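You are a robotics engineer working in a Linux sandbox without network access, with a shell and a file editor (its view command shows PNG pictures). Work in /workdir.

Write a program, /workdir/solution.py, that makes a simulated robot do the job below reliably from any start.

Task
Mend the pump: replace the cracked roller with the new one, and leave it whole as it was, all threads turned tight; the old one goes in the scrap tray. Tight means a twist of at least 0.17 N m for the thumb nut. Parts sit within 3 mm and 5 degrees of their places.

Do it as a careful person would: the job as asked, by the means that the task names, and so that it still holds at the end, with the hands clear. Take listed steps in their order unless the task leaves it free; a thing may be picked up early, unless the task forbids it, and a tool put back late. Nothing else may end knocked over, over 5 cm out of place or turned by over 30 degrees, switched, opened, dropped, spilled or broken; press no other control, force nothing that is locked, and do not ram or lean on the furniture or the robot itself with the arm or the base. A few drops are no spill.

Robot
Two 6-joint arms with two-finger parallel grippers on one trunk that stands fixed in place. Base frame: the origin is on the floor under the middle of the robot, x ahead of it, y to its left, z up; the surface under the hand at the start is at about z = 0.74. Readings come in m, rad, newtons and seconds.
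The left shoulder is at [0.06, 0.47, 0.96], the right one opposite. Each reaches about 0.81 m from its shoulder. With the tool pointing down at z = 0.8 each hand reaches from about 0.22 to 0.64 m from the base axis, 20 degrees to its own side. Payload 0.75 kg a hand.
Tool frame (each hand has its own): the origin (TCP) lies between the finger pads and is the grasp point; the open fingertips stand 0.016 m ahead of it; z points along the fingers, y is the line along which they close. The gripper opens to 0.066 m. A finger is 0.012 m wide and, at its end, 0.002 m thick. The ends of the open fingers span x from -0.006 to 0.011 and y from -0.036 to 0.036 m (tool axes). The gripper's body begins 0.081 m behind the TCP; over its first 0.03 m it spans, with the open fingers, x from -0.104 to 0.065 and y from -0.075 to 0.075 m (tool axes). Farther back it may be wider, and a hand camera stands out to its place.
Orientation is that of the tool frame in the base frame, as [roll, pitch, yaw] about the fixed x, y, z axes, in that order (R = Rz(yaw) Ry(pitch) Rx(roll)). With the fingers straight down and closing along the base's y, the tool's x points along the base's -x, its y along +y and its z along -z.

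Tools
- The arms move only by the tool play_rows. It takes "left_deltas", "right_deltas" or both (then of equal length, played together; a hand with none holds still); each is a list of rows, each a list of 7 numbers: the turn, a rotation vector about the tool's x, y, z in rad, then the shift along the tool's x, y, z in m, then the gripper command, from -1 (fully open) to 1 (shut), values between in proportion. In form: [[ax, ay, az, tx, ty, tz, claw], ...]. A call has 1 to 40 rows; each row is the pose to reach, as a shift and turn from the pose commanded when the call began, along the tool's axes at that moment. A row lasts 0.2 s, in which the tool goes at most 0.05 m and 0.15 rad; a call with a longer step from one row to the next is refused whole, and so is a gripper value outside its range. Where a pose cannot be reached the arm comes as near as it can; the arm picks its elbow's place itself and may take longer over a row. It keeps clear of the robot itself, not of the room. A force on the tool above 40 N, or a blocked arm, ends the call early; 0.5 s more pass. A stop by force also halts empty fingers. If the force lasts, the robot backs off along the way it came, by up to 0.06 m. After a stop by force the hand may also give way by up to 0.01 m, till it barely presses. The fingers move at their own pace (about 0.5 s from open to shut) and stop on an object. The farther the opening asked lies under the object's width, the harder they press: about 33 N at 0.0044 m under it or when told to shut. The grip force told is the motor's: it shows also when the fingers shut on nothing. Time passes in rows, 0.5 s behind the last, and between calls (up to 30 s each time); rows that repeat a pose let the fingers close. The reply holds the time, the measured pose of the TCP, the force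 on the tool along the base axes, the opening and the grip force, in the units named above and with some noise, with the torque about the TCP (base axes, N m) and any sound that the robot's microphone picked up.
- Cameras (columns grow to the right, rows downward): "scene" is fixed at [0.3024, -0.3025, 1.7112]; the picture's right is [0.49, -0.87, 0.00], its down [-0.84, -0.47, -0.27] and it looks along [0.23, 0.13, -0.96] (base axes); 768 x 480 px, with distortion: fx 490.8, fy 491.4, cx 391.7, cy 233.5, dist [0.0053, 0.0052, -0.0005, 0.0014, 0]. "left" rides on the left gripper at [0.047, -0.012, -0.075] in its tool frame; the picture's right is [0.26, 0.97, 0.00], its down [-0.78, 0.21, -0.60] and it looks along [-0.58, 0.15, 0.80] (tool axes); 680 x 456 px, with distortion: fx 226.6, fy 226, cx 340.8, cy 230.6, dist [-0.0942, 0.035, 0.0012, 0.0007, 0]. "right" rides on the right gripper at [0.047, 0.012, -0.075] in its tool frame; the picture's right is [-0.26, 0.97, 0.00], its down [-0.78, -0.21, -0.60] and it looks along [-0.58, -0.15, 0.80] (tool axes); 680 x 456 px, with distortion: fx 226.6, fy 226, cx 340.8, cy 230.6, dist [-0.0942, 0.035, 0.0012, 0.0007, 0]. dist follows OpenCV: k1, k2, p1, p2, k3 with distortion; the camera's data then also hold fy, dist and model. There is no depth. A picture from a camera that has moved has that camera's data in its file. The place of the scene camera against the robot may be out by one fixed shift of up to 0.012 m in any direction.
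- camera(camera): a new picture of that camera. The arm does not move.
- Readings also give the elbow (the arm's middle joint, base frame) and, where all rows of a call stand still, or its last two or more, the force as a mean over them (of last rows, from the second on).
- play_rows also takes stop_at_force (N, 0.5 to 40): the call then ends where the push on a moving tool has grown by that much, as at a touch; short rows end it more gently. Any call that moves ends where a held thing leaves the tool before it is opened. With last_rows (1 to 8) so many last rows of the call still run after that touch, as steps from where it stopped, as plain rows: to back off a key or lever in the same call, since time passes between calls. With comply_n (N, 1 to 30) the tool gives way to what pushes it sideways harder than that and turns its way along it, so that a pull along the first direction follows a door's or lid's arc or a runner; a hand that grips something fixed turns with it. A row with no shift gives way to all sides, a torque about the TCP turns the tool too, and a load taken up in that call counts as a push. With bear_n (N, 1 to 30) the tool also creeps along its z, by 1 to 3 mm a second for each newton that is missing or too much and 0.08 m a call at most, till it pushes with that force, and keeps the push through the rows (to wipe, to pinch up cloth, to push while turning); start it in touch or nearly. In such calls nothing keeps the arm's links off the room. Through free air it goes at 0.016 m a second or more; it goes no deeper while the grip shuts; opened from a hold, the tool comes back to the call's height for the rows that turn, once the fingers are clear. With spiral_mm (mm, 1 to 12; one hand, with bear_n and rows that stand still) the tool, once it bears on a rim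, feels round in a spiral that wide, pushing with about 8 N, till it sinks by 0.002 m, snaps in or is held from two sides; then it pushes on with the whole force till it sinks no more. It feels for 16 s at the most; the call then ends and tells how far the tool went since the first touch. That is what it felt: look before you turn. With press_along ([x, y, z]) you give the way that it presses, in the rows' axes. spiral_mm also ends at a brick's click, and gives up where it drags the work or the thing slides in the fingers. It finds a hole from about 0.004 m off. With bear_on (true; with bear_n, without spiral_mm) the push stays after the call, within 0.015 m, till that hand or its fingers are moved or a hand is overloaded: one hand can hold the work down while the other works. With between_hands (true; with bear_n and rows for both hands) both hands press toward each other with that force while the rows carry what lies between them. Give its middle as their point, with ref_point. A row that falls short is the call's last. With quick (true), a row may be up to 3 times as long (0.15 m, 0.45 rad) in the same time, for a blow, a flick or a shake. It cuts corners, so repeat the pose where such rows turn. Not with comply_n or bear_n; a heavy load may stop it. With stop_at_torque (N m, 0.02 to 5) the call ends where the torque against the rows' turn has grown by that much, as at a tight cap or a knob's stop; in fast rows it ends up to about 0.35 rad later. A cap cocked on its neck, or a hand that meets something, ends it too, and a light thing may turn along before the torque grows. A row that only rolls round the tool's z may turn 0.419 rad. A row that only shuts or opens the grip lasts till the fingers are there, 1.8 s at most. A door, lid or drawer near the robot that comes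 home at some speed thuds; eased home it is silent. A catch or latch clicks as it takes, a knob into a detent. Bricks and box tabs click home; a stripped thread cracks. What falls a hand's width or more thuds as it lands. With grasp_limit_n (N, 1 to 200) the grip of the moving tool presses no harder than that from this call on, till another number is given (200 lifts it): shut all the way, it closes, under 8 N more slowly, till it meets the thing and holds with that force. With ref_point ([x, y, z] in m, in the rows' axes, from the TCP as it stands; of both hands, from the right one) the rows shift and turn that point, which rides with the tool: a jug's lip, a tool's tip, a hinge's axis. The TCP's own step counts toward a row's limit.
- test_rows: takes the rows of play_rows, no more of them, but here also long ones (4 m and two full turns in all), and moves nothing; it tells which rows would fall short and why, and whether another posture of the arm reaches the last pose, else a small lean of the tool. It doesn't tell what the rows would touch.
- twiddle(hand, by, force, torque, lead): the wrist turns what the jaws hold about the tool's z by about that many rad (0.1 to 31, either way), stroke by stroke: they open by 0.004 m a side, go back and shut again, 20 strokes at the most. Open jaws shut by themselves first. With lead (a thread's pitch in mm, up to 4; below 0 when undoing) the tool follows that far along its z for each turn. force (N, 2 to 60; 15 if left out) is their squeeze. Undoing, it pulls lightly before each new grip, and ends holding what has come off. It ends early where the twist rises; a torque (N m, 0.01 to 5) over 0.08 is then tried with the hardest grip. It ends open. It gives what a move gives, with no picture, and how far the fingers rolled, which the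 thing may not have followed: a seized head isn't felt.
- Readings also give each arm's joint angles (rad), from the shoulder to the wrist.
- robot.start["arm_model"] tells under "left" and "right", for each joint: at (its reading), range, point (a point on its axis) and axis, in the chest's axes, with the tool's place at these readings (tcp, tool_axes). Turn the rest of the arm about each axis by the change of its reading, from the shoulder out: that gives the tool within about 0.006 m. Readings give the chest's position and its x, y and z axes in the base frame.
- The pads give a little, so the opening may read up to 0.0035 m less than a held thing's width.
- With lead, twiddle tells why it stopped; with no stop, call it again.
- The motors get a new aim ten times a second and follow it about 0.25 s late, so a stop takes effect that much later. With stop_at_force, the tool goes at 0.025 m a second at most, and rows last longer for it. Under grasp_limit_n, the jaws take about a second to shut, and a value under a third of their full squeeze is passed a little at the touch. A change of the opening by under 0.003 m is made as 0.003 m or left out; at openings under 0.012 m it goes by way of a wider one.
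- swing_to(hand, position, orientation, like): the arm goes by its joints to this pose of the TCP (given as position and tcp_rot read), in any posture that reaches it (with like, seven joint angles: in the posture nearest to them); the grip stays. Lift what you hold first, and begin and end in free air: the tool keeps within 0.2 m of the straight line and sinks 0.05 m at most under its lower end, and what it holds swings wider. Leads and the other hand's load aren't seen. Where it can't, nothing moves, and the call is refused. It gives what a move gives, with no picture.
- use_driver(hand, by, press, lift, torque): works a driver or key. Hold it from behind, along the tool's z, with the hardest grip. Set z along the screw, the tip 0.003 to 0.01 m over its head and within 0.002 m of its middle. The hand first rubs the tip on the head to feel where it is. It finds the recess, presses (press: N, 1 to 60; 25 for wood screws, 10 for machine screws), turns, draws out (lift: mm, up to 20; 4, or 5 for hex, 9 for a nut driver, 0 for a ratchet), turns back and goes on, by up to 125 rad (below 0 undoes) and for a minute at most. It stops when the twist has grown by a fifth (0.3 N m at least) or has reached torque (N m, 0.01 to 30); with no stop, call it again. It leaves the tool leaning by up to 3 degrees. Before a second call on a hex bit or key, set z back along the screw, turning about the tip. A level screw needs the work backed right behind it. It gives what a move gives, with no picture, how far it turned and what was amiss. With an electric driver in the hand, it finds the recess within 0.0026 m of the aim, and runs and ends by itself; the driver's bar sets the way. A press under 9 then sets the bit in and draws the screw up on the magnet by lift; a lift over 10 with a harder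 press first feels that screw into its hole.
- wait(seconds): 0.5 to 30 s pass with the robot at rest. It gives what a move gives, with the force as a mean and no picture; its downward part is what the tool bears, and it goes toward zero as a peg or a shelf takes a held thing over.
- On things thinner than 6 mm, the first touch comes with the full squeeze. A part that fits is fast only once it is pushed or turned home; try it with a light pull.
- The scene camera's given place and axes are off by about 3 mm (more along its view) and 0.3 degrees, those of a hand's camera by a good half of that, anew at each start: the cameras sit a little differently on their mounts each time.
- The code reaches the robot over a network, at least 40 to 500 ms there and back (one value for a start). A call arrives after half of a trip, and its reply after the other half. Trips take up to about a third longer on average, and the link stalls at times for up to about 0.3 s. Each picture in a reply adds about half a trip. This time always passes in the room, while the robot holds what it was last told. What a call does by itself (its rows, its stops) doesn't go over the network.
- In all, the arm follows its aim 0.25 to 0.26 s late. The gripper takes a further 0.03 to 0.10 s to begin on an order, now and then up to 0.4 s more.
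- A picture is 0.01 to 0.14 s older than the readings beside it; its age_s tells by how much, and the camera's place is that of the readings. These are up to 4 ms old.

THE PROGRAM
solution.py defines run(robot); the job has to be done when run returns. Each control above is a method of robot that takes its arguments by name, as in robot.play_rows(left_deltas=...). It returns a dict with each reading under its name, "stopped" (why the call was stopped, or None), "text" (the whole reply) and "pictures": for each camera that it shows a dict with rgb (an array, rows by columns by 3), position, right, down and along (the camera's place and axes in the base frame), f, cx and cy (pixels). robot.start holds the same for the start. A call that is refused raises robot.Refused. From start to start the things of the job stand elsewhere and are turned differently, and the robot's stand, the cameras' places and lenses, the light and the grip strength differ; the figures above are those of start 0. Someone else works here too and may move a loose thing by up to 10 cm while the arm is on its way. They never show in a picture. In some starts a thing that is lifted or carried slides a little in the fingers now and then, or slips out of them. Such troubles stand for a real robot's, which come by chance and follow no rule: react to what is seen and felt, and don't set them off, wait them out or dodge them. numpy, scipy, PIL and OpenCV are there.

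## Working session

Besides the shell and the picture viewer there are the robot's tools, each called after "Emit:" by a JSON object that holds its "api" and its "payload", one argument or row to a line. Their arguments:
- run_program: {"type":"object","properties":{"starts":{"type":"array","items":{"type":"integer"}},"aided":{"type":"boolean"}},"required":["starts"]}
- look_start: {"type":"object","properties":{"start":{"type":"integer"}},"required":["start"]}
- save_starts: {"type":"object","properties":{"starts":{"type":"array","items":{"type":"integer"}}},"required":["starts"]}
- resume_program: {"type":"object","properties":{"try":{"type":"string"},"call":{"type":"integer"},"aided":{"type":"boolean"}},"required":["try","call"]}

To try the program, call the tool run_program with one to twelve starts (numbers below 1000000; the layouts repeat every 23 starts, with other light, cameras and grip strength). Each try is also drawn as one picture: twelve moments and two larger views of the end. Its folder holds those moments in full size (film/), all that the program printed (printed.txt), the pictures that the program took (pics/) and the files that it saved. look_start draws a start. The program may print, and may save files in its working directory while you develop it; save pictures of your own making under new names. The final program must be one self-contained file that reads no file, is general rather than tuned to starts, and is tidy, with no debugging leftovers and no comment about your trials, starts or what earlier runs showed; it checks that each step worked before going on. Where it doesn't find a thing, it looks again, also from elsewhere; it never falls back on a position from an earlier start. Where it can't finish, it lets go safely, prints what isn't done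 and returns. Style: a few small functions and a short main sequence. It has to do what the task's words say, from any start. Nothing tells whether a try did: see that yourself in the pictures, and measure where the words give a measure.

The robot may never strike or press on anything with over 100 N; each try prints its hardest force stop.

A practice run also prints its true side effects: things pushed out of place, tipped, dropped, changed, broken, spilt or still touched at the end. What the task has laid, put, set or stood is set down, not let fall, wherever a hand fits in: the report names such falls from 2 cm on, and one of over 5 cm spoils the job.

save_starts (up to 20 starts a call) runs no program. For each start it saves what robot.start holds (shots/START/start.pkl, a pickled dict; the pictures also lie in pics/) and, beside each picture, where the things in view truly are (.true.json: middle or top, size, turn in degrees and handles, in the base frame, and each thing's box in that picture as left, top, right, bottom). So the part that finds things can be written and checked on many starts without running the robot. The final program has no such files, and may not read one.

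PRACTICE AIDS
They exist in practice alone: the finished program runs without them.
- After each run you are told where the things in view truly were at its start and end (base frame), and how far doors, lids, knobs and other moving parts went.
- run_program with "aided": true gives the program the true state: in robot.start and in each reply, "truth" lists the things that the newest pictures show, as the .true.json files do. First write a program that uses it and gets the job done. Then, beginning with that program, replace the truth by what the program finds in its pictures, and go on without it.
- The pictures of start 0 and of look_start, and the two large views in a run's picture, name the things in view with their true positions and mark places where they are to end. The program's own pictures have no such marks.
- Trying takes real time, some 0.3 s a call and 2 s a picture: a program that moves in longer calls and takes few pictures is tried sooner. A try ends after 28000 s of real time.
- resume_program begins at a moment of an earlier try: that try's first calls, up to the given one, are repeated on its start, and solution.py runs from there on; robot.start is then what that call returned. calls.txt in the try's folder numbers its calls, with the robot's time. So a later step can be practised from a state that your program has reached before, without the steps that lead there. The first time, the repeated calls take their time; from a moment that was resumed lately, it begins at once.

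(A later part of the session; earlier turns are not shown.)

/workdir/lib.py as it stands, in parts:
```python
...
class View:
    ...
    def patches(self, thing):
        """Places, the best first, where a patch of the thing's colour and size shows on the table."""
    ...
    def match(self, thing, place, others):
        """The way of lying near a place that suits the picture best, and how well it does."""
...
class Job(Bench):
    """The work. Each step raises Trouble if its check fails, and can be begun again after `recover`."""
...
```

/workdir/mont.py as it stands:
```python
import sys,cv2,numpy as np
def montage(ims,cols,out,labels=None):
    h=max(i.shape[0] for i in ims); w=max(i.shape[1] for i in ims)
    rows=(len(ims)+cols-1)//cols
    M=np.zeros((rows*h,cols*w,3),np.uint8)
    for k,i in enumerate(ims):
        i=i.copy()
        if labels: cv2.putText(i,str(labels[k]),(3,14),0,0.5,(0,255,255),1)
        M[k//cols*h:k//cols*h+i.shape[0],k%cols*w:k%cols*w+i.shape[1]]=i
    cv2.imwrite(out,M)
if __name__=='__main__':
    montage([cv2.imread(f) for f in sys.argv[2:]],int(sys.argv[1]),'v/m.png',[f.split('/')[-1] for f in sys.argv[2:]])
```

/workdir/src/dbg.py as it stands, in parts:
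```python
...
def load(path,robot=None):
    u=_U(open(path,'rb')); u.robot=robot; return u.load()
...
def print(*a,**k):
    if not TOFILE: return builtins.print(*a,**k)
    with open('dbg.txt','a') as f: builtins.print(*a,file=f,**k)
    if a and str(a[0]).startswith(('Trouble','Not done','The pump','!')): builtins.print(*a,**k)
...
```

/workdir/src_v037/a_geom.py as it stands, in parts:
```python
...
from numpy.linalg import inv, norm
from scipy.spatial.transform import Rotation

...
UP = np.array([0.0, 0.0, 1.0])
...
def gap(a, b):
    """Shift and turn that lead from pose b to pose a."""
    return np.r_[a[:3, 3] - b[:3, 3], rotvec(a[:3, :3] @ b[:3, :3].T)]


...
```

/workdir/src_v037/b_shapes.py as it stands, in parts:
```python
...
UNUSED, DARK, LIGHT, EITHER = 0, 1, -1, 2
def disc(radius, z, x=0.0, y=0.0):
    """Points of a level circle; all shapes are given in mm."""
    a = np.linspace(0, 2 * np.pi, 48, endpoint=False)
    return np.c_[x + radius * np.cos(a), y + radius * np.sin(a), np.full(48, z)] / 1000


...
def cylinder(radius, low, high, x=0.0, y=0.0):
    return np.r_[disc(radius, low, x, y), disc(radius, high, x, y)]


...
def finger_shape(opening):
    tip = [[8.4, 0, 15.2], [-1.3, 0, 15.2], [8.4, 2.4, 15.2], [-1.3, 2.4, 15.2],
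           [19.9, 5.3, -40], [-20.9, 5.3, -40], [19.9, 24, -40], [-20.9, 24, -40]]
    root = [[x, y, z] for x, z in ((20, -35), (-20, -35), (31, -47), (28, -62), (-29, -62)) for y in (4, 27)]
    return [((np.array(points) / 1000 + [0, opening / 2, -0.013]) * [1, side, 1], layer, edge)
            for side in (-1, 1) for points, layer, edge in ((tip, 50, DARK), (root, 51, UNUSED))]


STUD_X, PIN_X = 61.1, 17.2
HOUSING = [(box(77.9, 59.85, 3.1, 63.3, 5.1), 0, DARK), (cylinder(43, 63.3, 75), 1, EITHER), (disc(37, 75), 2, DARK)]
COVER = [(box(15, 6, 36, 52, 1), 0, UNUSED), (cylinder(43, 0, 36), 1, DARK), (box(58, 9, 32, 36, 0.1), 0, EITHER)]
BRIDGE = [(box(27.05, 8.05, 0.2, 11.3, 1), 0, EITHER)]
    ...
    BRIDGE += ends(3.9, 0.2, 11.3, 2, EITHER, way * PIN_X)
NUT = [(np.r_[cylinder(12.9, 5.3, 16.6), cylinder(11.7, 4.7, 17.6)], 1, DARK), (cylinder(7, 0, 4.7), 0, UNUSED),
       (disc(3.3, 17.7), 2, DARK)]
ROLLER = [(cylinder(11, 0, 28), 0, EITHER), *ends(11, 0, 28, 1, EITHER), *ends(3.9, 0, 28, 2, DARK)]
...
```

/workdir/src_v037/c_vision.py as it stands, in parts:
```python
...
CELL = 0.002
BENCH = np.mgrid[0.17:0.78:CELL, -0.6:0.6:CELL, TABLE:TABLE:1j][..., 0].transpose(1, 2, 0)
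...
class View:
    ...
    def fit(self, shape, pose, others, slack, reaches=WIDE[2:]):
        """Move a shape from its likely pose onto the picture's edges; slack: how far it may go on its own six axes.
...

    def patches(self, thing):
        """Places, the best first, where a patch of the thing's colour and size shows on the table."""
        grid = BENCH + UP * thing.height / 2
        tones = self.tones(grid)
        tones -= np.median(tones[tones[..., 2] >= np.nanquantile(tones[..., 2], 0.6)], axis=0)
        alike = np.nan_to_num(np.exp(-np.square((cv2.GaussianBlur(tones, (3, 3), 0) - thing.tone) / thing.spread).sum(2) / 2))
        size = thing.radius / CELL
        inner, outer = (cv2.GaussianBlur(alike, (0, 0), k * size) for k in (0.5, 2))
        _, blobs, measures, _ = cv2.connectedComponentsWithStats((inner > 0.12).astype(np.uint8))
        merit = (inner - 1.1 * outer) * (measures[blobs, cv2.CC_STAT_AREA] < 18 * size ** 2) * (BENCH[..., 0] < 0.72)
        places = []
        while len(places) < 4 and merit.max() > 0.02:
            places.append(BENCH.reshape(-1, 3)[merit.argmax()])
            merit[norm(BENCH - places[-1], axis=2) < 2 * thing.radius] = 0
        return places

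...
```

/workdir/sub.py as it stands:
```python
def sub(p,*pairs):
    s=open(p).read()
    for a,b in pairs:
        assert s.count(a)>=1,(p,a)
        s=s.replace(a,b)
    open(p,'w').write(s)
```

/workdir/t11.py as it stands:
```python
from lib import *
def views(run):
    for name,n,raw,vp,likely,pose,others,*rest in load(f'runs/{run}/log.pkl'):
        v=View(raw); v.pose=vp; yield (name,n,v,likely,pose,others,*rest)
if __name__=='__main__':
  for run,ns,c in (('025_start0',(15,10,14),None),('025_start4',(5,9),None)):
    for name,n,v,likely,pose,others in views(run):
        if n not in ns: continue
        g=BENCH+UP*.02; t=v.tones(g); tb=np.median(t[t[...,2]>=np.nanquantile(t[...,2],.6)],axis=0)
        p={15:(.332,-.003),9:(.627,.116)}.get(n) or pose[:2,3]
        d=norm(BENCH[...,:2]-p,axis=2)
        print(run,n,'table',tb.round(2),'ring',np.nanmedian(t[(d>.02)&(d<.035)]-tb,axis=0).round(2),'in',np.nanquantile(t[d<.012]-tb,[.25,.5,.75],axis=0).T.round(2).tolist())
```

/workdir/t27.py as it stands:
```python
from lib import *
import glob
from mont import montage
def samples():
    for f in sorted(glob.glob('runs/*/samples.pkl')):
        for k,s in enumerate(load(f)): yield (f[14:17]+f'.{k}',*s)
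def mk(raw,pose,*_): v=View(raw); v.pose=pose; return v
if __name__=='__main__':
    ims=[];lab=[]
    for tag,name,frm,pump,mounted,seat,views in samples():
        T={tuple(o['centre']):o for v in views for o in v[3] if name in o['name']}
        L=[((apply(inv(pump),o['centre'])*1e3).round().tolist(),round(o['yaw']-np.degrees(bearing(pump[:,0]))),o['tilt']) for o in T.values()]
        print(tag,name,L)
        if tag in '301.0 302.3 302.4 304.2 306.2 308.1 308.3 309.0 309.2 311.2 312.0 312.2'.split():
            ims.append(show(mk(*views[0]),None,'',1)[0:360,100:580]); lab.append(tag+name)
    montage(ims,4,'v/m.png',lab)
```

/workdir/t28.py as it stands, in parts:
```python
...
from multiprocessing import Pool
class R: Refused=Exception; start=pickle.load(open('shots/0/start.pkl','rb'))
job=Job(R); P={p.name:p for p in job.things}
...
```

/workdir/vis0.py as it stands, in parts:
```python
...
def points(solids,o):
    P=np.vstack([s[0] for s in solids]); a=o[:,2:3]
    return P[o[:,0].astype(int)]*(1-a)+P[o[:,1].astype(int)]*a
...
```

View /workdir/v/m.png

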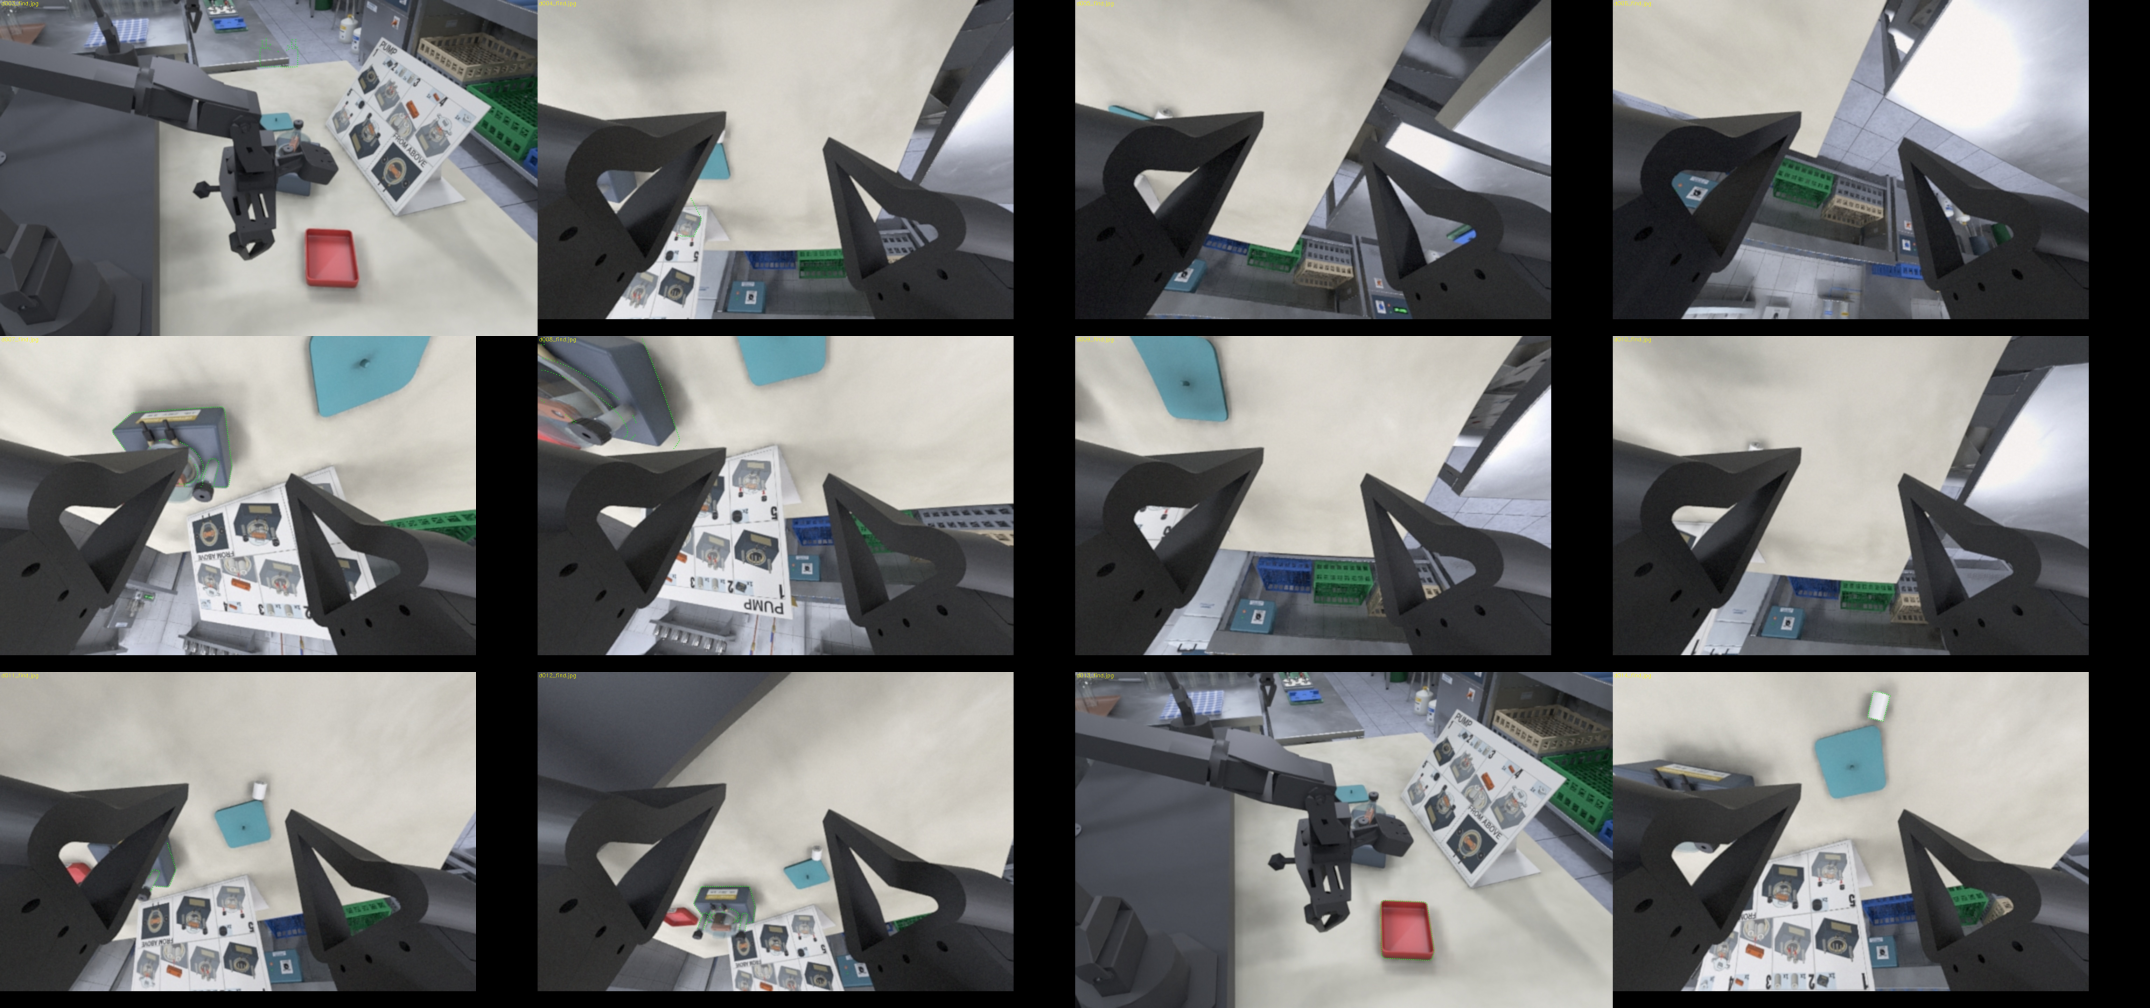

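```bash
cd /workdir && cat runs/037_start239/printed.txt | cut -c1-250; grep -n "CHECKPOINT" runs/037_start239/dbg.txt; n=$(grep -n "Trouble" runs/037_start239/dbg.txt | head -1 | cut -d: -f1); sed -n "$((n-12)),$((n+40))p" runs/037_start239/dbg.txt | cut -c1-420; python - <<'E'
import pickle,glob,numpy as np
for f in sorted(glob.glob('shots/*/start.pkl'),key=lambda f:int(f.split('/')[1])):
    s=pickle.load(open(f,'rb')); print(f.split('/')[1],np.round(s['pictures']['scene']['position'],2),end='; ')
E
```

```text
Trouble: stopped in row 6 (right hand): the held thing left the tool; the commanded pose is now the measured one.
Trouble: stopped in row 5 (right hand): the force on the tool passed its limit at 40 N (the readings are from after the stop); the commanded pose is now the measured one.
Trouble: stopped in row 6 (right hand): the force on the tool passed its limit at 40 N (the readings are from after the stop); the commanded pose is now the measured one.
Trouble: stopped in row 6 (right hand): the force on the tool passed its limit at 40 N (the readings are from after the stop); the commanded pose is now the measured one.
Not done: take off the cover; take off the bridge; tell which roller is cracked; put it in the scrap tray; mount the new roller; mount the bridge; mount the cover; set a thumb nut on; turn it tight; set a thumb nut on; turn it tight; check the scrap 
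6:== CHECKPOINT 1 call 10 t 10.7
34:== CHECKPOINT 2 call 53 t 115.1
101:== CHECKPOINT 3 call 112 t 230.4
169:== CHECKPOINT 4 call 173 t 348.7
gripped t 334.8 p [442.  -23.3 863.6] op 0.0234 F [9.7 9.6 1.9] M [-0.29  0.26 -0.01] gf 33.0 []
  measure thumb nut [-0.5  0.   0.6][-0.1  0.1 -0. ] 1.0
  measure thumb nut [-0.1  0.   0. ][-0.1  0.1 -0. ] 1.0
down t 345.3 p [ 314.5 -195.8  747.5] op 0.0234 F [-1.7 -1.1  1.4] M [ 0.19 -0.1  -0.08] gf 33.5 []
[3.9 3.4 1.5][ 1.  -0.7  0.3]
  measure thumb nut [ 0.3  0.2 -0.4][-0.   0.1 -0.1] 1.0
== CHECKPOINT 4 call 173 t 348.7
  sight [ 0.3 -0.  -0.2][-0.1  0.2 -0. ] 0.97 chi 0
    miss [ -1.9   0.  -23.7][-0.8  1.1  0.1]
    miss [0.4 0.3 2.1][ 0.4 -0.6  0. ]
gripped t 358.5 p [469.3 -79.  854. ] op 0.0112 F [2.  1.3 0.1] M [-0.25  0.26  0.01] gf 33.0 []
  measure cover [-0.3 -0.   0. ][-0.1 -0.1  0.2] 0.41
Trouble: stopped in row 6 (right hand): the held thing left the tool; the commanded pose is now the measured one.
trouble t 362.9 p [467.9 -84.5 929.9] op 0.0 F [-18.1 -17.2  -5.8] M [ 0.19 -0.2  -0.04] gf 22.6 ['stopped in row 6 (right hand): the held thing left the tool; the commanded pose is now the measured one']
   T dosing pump housing [0.455, -0.087, 0.801] -62.0 0;   T pump roller [0.453, -0.069, 0.82] -65.0 0;   T new roller [0.285, 0.005, 0.754] -124.0 180;   T roller bridge [0.46, -0.084, 0.84] -62.0 0;   T pump cover [0.461, -0.084, 0.856] -62.0 39;   T thumb nut [0.306, -0.203, 0.749] 78.0 0;   T thumb nut [0.354, -0.265, 0.749] 63.0 0;   T cracked roller [0.469, -0.099, 0.82] -62.0 0;   T scrap tray [0.575, -0.302, 
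 find pump 2 0.87 [468.  -79.2 742.8][  0.   -0.  117.5]
PUMP [468.  -79.2 740. ][  0.    0.  -62.5]
  sight [-1.6 -0.5  0.1][-0.1  0.1  0.3] 0.96 chi 5
    miss [  4.2  -0.3 -25.5][-0.9  0.8 -0.4]
    miss [  0.9  -0.8 -11.8][-0.1  1.2  0.4]
    miss [  0.4  -1.  -11.6][0.2 1.  0.3]
    miss [  0.5  -0.8 -11.5][0.2 1.1 0.3]
    miss [  0.5  -0.8 -11.4][0.4 1.2 0.3]
    miss [  0.5  -0.8 -11.4][0.4 1.2 0.3]
    miss [  0.5  -0.7 -11.3][0.4 1.2 0.3]
    miss [  0.5  -0.7 -11.3][0.5 1.3 0.1]
Trouble: stopped in row 5 (right hand): the force on the tool passed its limit at 40 N (the readings are from after the stop); the commanded pose is now the measured one.
trouble t 392.0 p [467.4 -78.2 867.7] op 0.0238 F [ 8.4 10.   8.6] M [ 0.08 -0.29  0.  ] gf 0.1 ['stops so far: 1, the hardest at 40 N', 'stopped in row 5 (right hand): the force on the tool passed its limit at 40 N (the readings are from after the stop); the commanded pose is now the measured one']
   T dosing pump housing [0.455, -0.087, 0.801] -62.0 0;   T pump roller [0.453, -0.069, 0.82] -65.0 0;   T new roller [0.285, 0.005, 0.754] -124.0 180;   T roller bridge [0.46, -0.084, 0.84] -62.0 0;   T pump cover [0.464, -0.083, 0.85] -62.0 25;   T thumb nut [0.306, -0.203, 0.749] 78.0 0;   T thumb nut [0.354, -0.265, 0.749] 63.0 0;   T cracked roller [0.469, -0.099, 0.82] -62.0 0;   T scrap tray [0.575, -0.302, 0
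 find pump 2 0.89 [468.1 -79.3 743. ][  0.   -0.  117.5]
PUMP [468.1 -79.3 740. ][  0.    0.  -62.5]
  sight [-0.4 -0.3  0.3][ 0.  -0.   0.1] 0.99 chi 0
    miss [  2.6   2.7 -10.6][ 0.2 -0.2 -0.1]
Trouble: stopped in row 6 (right hand): the force on the tool passed its limit at 40 N (the readings are from after the stop); the commanded pose is now the measured one.
trouble t 412.0 p [466.  -81.6 866.6] op 0.023 F [7.3 6.8 9.6] M [ 0.15 -0.39 -0.05] gf 0.1 ['stops so far: 2, the hardest at 40 N', 'stopped in row 6 (right hand): the force on the tool passed its limit at 40 N (the readings are from after the stop); the commanded pose is now the measured one']
   T dosing pump housing [0.455, -0.087, 0.802] -62.0 0;   T pump roller [0.452, -0.069, 0.82] -65.0 0;   T new roller [0.285, 0.005, 0.754] -124.0 180;   T roller bridge [0.46, -0.085, 0.84] -62.0 0;   T pump cover [0.464, -0.083, 0.85] -62.0 25;   T thumb nut [0.306, -0.203, 0.749] 78.0 0;   T thumb nut [0.354, -0.265, 0.749] 63.0 0;   T cracked roller [0.468, -0.1, 0.82] -62.0 0;   T scrap tray [0.575, -0.302, 0.7
 find pump 2 0.9 [468.1 -79.3 743. ][  0.   -0.  117.5]
PUMP [468.1 -79.3 740. ][  0.    0.  -62.5]
  sight [ 0.1  0.3 -0.1][ 0.  -0.1  0. ] 0.98 chi 0
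    miss [  1.9  -0.4 -11.8][-0.   0.1 -0.1]
Trouble: stopped in row 6 (right hand): the force on the tool passed its limit at 40 N (the readings are from after the stop); the commanded pose is now the measured one.
trouble t 431.3 p [466.9 -78.2 867.6] op 0.0238 F [3.  3.1 7.9] M [ 0.14 -0.36  0.01] gf 0.0 ['stops so far: 3, the hardest at 40 N', 'stopped in row 6 (right hand): the force on the tool passed its limit at 40 N (the readings are from after the stop); the commanded pose is now the measured one']
   T dosing pump housing [0.455, -0.087, 0.801] -62.0 0;   T pump roller [0.452, -0.069, 0.82] -65.0 0;   T new roller [0.285, 0.005, 0.754] -124.0 180;   T roller bridge [0.46, -0.084, 0.84] -62.0 0;   T pump cover [0.464, -0.083, 0.85] -62.0 25;   T thumb nut [0.306, -0.203, 0.749] 78.0 0;   T thumb nut [0.354, -0.265, 0.749] 63.0 0;   T cracked roller [0.468, -0.1, 0.82] -62.0 0;   T scrap tray [0.575, -0.302, 0.7
Not done: take off the cover; take off the bridge; tell which roller is cracked; put it in the scrap tray; mount the new roller; mount the bridge; mount the cover; set a thumb nut on; turn it tight; set a thumb nut on; turn it tight; check the scrap tray.
0 [ 0.3  -0.3   1.71]; 1 [0.39 0.68 1.44]; 2 [ 0.04 -0.71  1.36]; 3 [0.43 0.61 1.48]; 4 [0.25 0.47 1.43]; 5 [0.3  0.58 1.46]; 6 [ 0.28 -0.79  1.42]; 7 [ 0.37 -0.5   1.6 ]; 8 [ 0.4  -0.71  1.42]; 9 [ 0.17 -1.04  1.52]; 10 [0.34 0.61 1.51]; 11 [0.4  0.51 1.49]; 12 [0.22 0.43 1.47]; 13 [ 0.19 -0.87  1.72]; 14 [0.15 0.27 1.54]; 15 [ 0.32 -0.71  1.45]; 16 [ 0.39 -0.63  1.53]; 17 [0.31 0.5  1.5 ]; 18 [ 0.27 -0.19  1.7 ]; 19 [0.44 0.65 1.55]; 20 [ 0.14 -0.65  1.32]; 21 [0.23 0.52 1.45]; 22 [0.21 0.55 1.38]; 24 [0.1  0.6  1.44]; 25 [0.28 0.58 1.37]; 26 [0.17 0.54 1.47]; 27 [ 0.4  -0.82  1.45]; 29 [ 0.36 -0.78  1.46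]; 30 [-0.07  0.78  2.19]; 31 [0.14 0.43 1.53]; 32 [ 0.32 -0.92  1.74]; 33 [0.31 0.66 1.45]; 34 [0.17 0.48 1.44]; 37 [0.27 0.41 1.47]; 38 [ 0.45 -0.74  1.43]; 44 [0.1  0.43 1.48]; 47 [0.12 0.77 1.81]; 48 [-0.04  0.5   1.83]; 50 [ 0.4  -0.66  1.61]; 54 [ 0.27 -0.73  1.87]; 73 [ 0.4  -0.76  1.51]; 77 [ 0.12 -1.38  1.69]; 100 [ 0.22 -0.67  1.41]; 
```

```bash
cd /workdir && python t27.py | cut -c1-200
```

```text
300.0 thumb nut [([64.0, 5.0, 126.0], -141, 0), ([-59.0, 3.0, 120.0], -179, 0)]
300.1 thumb nut [([63.0, 4.0, 126.0], -142, 0), ([-60.0, 5.0, 126.0], -133, 0)]
300.2 cracked roller [([180.0, -138.0, 14.0], -101, 0)]
300.3 new roller [([-16.0, 5.0, 80.0], -152, 0)]
301.0 thumb nut [([20.0, 18.0, 124.0], -88, 90), ([-74.0, 14.0, 120.0], -178, 0)]
301.1 thumb nut [([20.0, 18.0, 124.0], -88, 90), ([-74.0, 14.0, 126.0], -147, 0)]
301.2 cover [([-219.0, 131.0, 26.0], -8, 156)]
302.0 thumb nut [([-62.0, -4.0, 120.0], 0, 0), ([60.0, -5.0, 126.0], 54, 0)]
302.1 thumb nut [([-68.0, -2.0, 126.0], 48, 0), ([54.0, -3.0, 126.0], 54, 0)]
302.2 cracked roller [([10.0, -3.0, 80.0], -5, 0)]
302.3 new roller [([11.0, -2.0, 108.0], 221, 0)]
302.4 bridge [([-16.0, -23.0, 83.0], -20, 86)]
303.0 thumb nut [([66.0, 2.0, 126.0], -125, 0), ([-57.0, -3.0, 120.0], -178, 0)]
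303.1 thumb nut [([66.0, 2.0, 126.0], -125, 0), ([-57.0, -3.0, 126.0], -144, 0)]
303.2 cover [([3.0, -0.0, 101.0], -177, 0)]
304.0 thumb nut [([55.0, -10.0, 126.0], -103, 0), ([-67.0, -9.0, 120.0], -181, 0)]
304.1 thumb nut [([49.0, -10.0, 126.0], -103, 0), ([-73.0, -10.0, 126.0], -139, 0)]
304.2 cover [([-31.0, -38.0, 107.0], -194, 31)]
305.0 thumb nut []
305.1 thumb nut []
305.2 cracked roller []
305.3 new roller [([-13.0, -94.0, 11.0], -114, 90)]
306.0 thumb nut []
306.1 thumb nut []
306.2 cover []
307.0 thumb nut [([-56.0, -9.0, 120.0], 0, 0), ([66.0, -9.0, 126.0], 33, 0)]
307.1 thumb nut [([-58.0, -11.0, 126.0], 30, 0), ([64.0, -9.0, 126.0], 35, 0)]
307.2 cover [([3.0, -10.0, 101.0], 1, 0)]
308.0 thumb nut [([-56.0, -4.0, 120.0], 0, 0), ([10.0, -467.0, -731.0], 221, 180)]
308.1 thumb nut [([-42.0, -12.0, 124.0], 88, 90)]
308.2 cracked roller [([21.0, -5.0, 80.0], 16, 0)]
308.3 new roller [([67.0, 52.0, 77.0], 9, 0)]
308.4 bridge [([4.0, -5.0, 100.0], 1, 0)]
309.0 thumb nut [([45.0, 24.0, 72.0], -164, 180), ([-70.0, -5.0, 120.0], -182, 0)]
309.1 thumb nut [([45.0, 24.0, 72.0], -165, 180), ([-142.0, 35.0, 9.0], -11, 180)]
309.2 bridge [([-11.0, -5.0, 100.0], -183, 0)]
311.0 thumb nut [([360.0, 167.0, 9.0], -40, 180), ([-65.0, -5.0, 120.0], -179, 0)]
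311.1 thumb nut [([360.0, 167.0, 9.0], -40, 180), ([-133.0, -23.0, 9.0], 112, 180)]
311.2 bridge [([-5.0, -26.0, 80.0], -182, 167)]
312.0 thumb nut [([-61.0, -1.0, 120.0], -1, 0), ([68.0, 47.0, 76.0], -2, 90)]
312.1 thumb nut [([68.0, 48.0, 76.0], -2, 90)]
312.2 cover [([132.0, 39.0, 26.0], 95, 180)]
```

View /workdir/v/m.png

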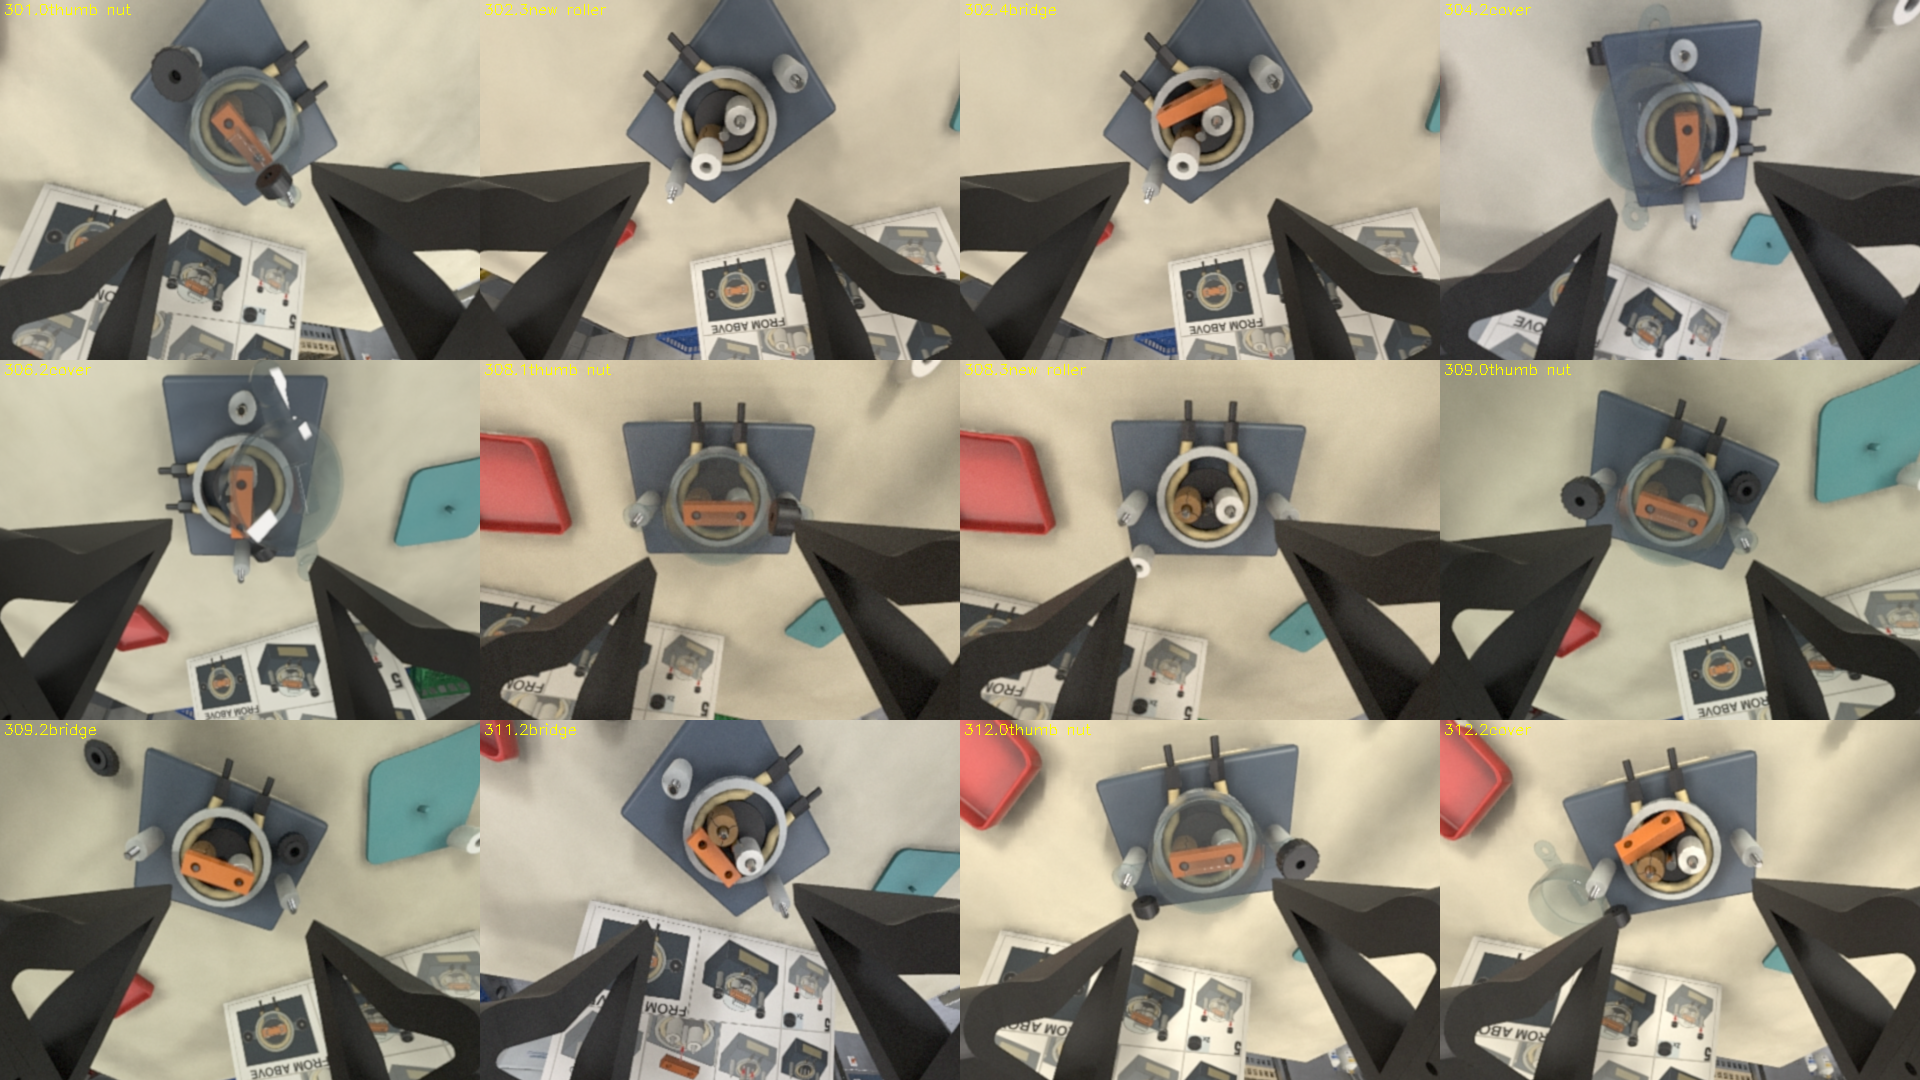

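```bash
cd /workdir && cat > t30.py <<'E'
from t11 import *
import glob,json
from multiprocessing import Pool
class R: Refused=Exception; start=pickle.load(open('shots/0/start.pkl','rb'))
job=Job(R)
def work(f):
    run=f.split('/')[1]
    for name,n,v,likely,pose,others,tr,pump in views(run):
        if name=='find pump':
            P=v.patches(job.board); M=[v.match(job.board,p,[]) for p in P]
            T=[o['centre'] for o in tr or [] if 'board' in o['name'] or 'spare' in o['name'] or 'stand' in o['name']]
            return run+' '+' '.join(f'{q:.2f}{p[:2,3].round(2)}' for p,q in M)+str(T)
if __name__=='__main__':
    with Pool(2) as p:
        for l in p.imap(work,sorted(glob.glob('runs/03[5-79]*/log.pkl'))): print(l)
    for s in range(23):
        t=json.load(open(glob.glob(f'shots/{s}/pics/*scene*.true.json')[0])); t=t if isinstance(t,list) else t.get('things',t)
        if s==0: print([o['name'] for o in t])
        print(s,[(o['name'][:6],o.get('centre') or o.get('top')) for o in t if any(k in o['name'] for k in ('sheet','card','tray','housing','new','instr','draw'))])
E
python t30.py 2>&1 | cut -c1-220
```

```text
035_start118 0.92[0.59 0.33][[0.587, 0.339, 0.75]]
035_start134 0.59[0.53 0.23][[0.53, 0.239, 0.75]]
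036_start122 1.00[0.63 0.29][[0.621, 0.271, 0.75]]
036_start129 0.93[0.53 0.15][[0.526, 0.146, 0.75]]
036_start130 0.92[0.49 0.22][[0.495, 0.228, 0.75]]
036_start133 0.74[0.56 0.17][[0.552, 0.171, 0.75]]
036_start136 []
036_start137 0.97[0.52 0.14][[0.512, 0.132, 0.75]]
037_start230 0.55[0.54 0.13][]
037_start231 0.60[0.53 0.24][[0.531, 0.244, 0.75]]
037_start232 0.69[0.54 0.16][[0.536, 0.158, 0.75]]
037_start234 0.94[0.56 0.16][]
037_start235 0.85[0.56 0.14][]
037_start236 1.00[0.58 0.13][]
037_start238 0.89[0.56 0.21][[0.549, 0.196, 0.75]]
037_start239 0.93[0.59 0.2 ][[0.581, 0.193, 0.75]]
037_start240 0.87[0.49 0.24][[0.501, 0.236, 0.75]]
037_start241 0.95[0.63 0.14][]
037_start242 0.95[0.51 0.17][[0.51, 0.17, 0.75]]
037_start243 1.00[0.52 0.21][[0.522, 0.214, 0.75]]
039_start300 0.61[0.53 0.24][[0.531, 0.244, 0.75]]
039_start301 0.97[0.55 0.16][[0.536, 0.159, 0.75]]
039_start302 1.00[0.59 0.34][[0.587, 0.339, 0.75]]
039_start303 0.93[0.56 0.16][]
039_start304 0.88[0.55 0.16][]
039_start305 0.88[0.59 0.13][]
039_start306 0.95[0.62 0.28][[0.621, 0.271, 0.75]]
039_start307 0.94[0.56 0.2 ][[0.549, 0.196, 0.75]]
039_start308 0.96[0.58 0.2 ][[0.581, 0.192, 0.75]]
039_start309 [[0.501, 0.236, 0.75]]
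039_start311 1.00[0.51 0.18][[0.51, 0.17, 0.75]]
039_start312 1.00[0.52 0.22][[0.522, 0.214, 0.75]]
['dosing pump housing', 'pump roller', 'new roller', 'roller bridge', 'pump cover', 'thumb nut', 'thumb nut', 'cracked roller', 'scrap tray', 'doser spares board', 'scrap tray']
0 [('dosing', [0.529, -0.137, 0.801]), ('new ro', [0.587, 0.146, 0.762]), ('scrap ', [0.516, -0.374, 0.744]), ('scrap ', [0.516, -0.374, 0.752])]
1 [('dosing', [0.429, 0.052, 0.801]), ('new ro', [0.603, 0.219, 0.751]), ('scrap ', [0.525, -0.239, 0.744]), ('scrap ', [0.525, -0.239, 0.752])]
2 [('dosing', [0.507, -0.104, 0.801]), ('new ro', [0.471, 0.215, 0.751]), ('scrap ', [0.51, -0.39, 0.744]), ('scrap ', [0.51, -0.39, 0.752])]
3 [('dosing', [0.482, 0.067, 0.801]), ('new ro', [0.615, 0.249, 0.754]), ('scrap ', [0.55, -0.223, 0.744]), ('scrap ', [0.55, -0.223, 0.752])]
4 [('dosing', [0.455, -0.143, 0.801]), ('new ro', [0.636, 0.119, 0.751]), ('scrap ', [0.629, -0.381, 0.744])]
5 [('dosing', [0.456, -0.063, 0.801]), ('new ro', [0.585, 0.178, 0.762]), ('scrap ', [0.57, -0.377, 0.744]), ('scrap ', [0.57, -0.377, 0.752])]
6 [('dosing', [0.465, -0.069, 0.801]), ('new ro', [0.537, 0.207, 0.751]), ('scrap ', [0.62, -0.39, 0.744])]
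7 [('dosing', [0.471, 0.067, 0.801]), ('new ro', [0.56, 0.306, 0.751]), ('scrap ', [0.623, -0.267, 0.744])]
8 [('dosing', [0.46, -0.059, 0.801]), ('new ro', [0.564, 0.263, 0.751]), ('scrap ', [0.546, -0.304, 0.744]), ('scrap ', [0.546, -0.304, 0.752])]
9 [('dosing', [0.456, -0.087, 0.801]), ('new ro', [0.581, 0.268, 0.751]), ('scrap ', [0.575, -0.302, 0.744]), ('scrap ', [0.575, -0.302, 0.752])]
10 [('dosing', [0.417, 0.053, 0.801]), ('new ro', [0.553, 0.267, 0.762]), ('scrap ', [0.497, -0.267, 0.744]), ('scrap ', [0.497, -0.267, 0.752])]
11 [('dosing', [0.503, -0.094, 0.801]), ('new ro', [0.589, 0.212, 0.751]), ('scrap ', [0.546, -0.308, 0.744]), ('scrap ', [0.546, -0.308, 0.752])]
12 [('dosing', [0.526, -0.103, 0.801]), ('new ro', [0.474, 0.146, 0.762]), ('scrap ', [0.509, -0.358, 0.744]), ('scrap ', [0.509, -0.358, 0.752])]
13 [('dosing', [0.464, -0.068, 0.801]), ('new ro', [0.496, 0.188, 0.762]), ('scrap ', [0.5, -0.299, 0.744]), ('scrap ', [0.5, -0.299, 0.752])]
14 [('dosing', [0.464, -0.077, 0.801]), ('new ro', [0.597, 0.102, 0.751]), ('scrap ', [0.562, -0.342, 0.744]), ('scrap ', [0.562, -0.342, 0.752])]
15 [('dosing', [0.434, -0.002, 0.801]), ('new ro', [0.586, 0.195, 0.754]), ('scrap ', [0.524, -0.311, 0.744]), ('scrap ', [0.524, -0.311, 0.752])]
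16 [('dosing', [0.467, -0.088, 0.801]), ('new ro', [0.557, 0.16, 0.762]), ('scrap ', [0.554, -0.323, 0.744])]
17 [('dosing', [0.437, -0.074, 0.801]), ('new ro', [0.561, 0.197, 0.762]), ('scrap ', [0.501, -0.299, 0.744]), ('scrap ', [0.501, -0.299, 0.752])]
18 [('dosing', [0.443, -0.094, 0.801]), ('new ro', [0.583, 0.129, 0.762]), ('scrap ', [0.555, -0.314, 0.744]), ('scrap ', [0.555, -0.314, 0.752])]
19 [('dosing', [0.355, -0.016, 0.801]), ('new ro', [0.578, 0.222, 0.762]), ('scrap ', [0.549, -0.264, 0.744]), ('scrap ', [0.549, -0.264, 0.752])]
20 [('dosing', [0.441, -0.035, 0.801]), ('new ro', [0.545, 0.249, 0.762]), ('scrap ', [0.57, -0.223, 0.744]), ('scrap ', [0.57, -0.223, 0.752])]
21 [('dosing', [0.475, -0.077, 0.801]), ('new ro', [0.523, 0.142, 0.754]), ('scrap ', [0.622, -0.288, 0.744]), ('scrap ', [0.622, -0.288, 0.752])]
22 [('dosing', [0.516, -0.102, 0.801]), ('new ro', [0.542, 0.209, 0.754]), ('scrap ', [0.582, -0.333, 0.744]), ('scrap ', [0.582, -0.333, 0.752])]
```

```bash
cd /workdir && cp -r src src_v039 && python - <<'E'
from sub import sub
sub('src/a_geom.py',
("from scipy.spatial.transform import Rotation","from scipy.spatial import ConvexHull\nfrom scipy.spatial.transform import Rotation"))
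sub('src/b_shapes.py',
("""NUT = [(np.r_[cylinder(12.9, 5.3, 16.6), cylinder(11.7, 4.7, 17.6)], 1, DARK), (cylinder(7, 0, 4.7), 0, UNUSED),
       (disc(3.3, 17.7), 2, DARK)]""","""NUT = [(np.r_[cylinder(12.9, 5.3, 16.6), cylinder(11.7, 4.7, 17.6)], 1, DARK), (cylinder(7, 0, 4.7), 1, DARK),
       (disc(4, 0)[::-1], 2, DARK), (disc(3.3, 17.7), 2, DARK)]"""),
("""

STUD_X, PIN_X""",'''

def gripper_points(opening):
    """Points along the fingers' edges and over the underside of the gripper's body."""
    edges = [np.vstack(np.linspace(points[:4], points[4:], 15)) for points, _, _ in finger_shape(opening)[::2]]
    return np.vstack(edges + [disc(radius, -94, -20) for radius in range(25, 90, 10)])


STUD_X, PIN_X'''))
sub('src/c_vision.py',
('''    def patches(self, thing):
        """Places, the best first, where a patch of the thing's colour and size shows on the table."""
        grid = BENCH + UP * thing.height / 2
        tones = self.tones(grid)
        tones -= np.median(tones[tones[..., 2] >= np.nanquantile(tones[..., 2], 0.6)], axis=0)
        alike = np.nan_to_num(np.exp(-np.square((cv2.GaussianBlur(tones, (3, 3), 0) - thing.tone) / thing.spread).sum(2) / 2))
        size = thing.radius / CELL
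''','''    def likeness(self, thing, points):
        """How much the colours at a grid of points are like the thing's (0 to 1)."""
        table = self.tones(BENCH)
        tones = self.tones(points) - np.median(table[table[..., 2] >= np.nanquantile(table[..., 2], 0.6)], axis=0)
        return np.nan_to_num(np.exp(-np.square((cv2.GaussianBlur(tones, (3, 3), 0) - thing.tone) / thing.spread).sum(2) / 2))

    def patches(self, thing):
        """Places, the best first, where a patch of the thing's colour and size shows on the table."""
        alike, size = self.likeness(thing, BENCH + UP * thing.height / 2), thing.radius / CELL
'''))
E
./b.sh ""; cat > t31.py <<'E'
# effect of the new nut model on logged measures
from t11 import *
import glob
from multiprocessing import Pool
OLD=[NUT[0],(cylinder(7,0,4.7),0,UNUSED),NUT[3]]
def work(run):
    out=[]
    for name,n,v,likely,pose,others,tr,pump in views(run):
        if name=='thumb nut':
            r=[v.fit(s,likely,others,np.r_[[0.002]*3,0.01+0.03*abs(likely[2,:3])]) for s in (OLD,NUT)]
            out.append([*gap(r[1][0],r[0][0])[:3]*1e3,r[0][1],r[1][1],likely[2,3]])
    return out
if __name__=='__main__':
    with Pool(2) as p: A=np.array(sum(p.map(work,[f.split('/')[1] for f in sorted(glob.glob('runs/03[67]*/log.pkl'))]),[]))
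    print(len(A),'abs shift',np.quantile(abs(A[:,:3]),[.5,.9,.99,1],axis=0),'q',np.quantile(A[:,3:5],[0,.01,.1,.5],axis=0),np.quantile(A[:,4]-A[:,3],[0,.01,.1,.5,.9,1]))
E
python t31.py
```

```text
1553 abs shift [[0.     0.     0.    ]
 [0.1954 0.1631 0.1184]
 [0.4851 0.3708 0.3771]
 [1.7008 1.3515 0.7604]] q [[0.     0.    ]
 [0.6225 0.6745]
 [0.8293 0.8355]
 [0.9595 0.9718]] [-0.0637 -0.0291 -0.0004  0.      0.0641  0.2037]
```

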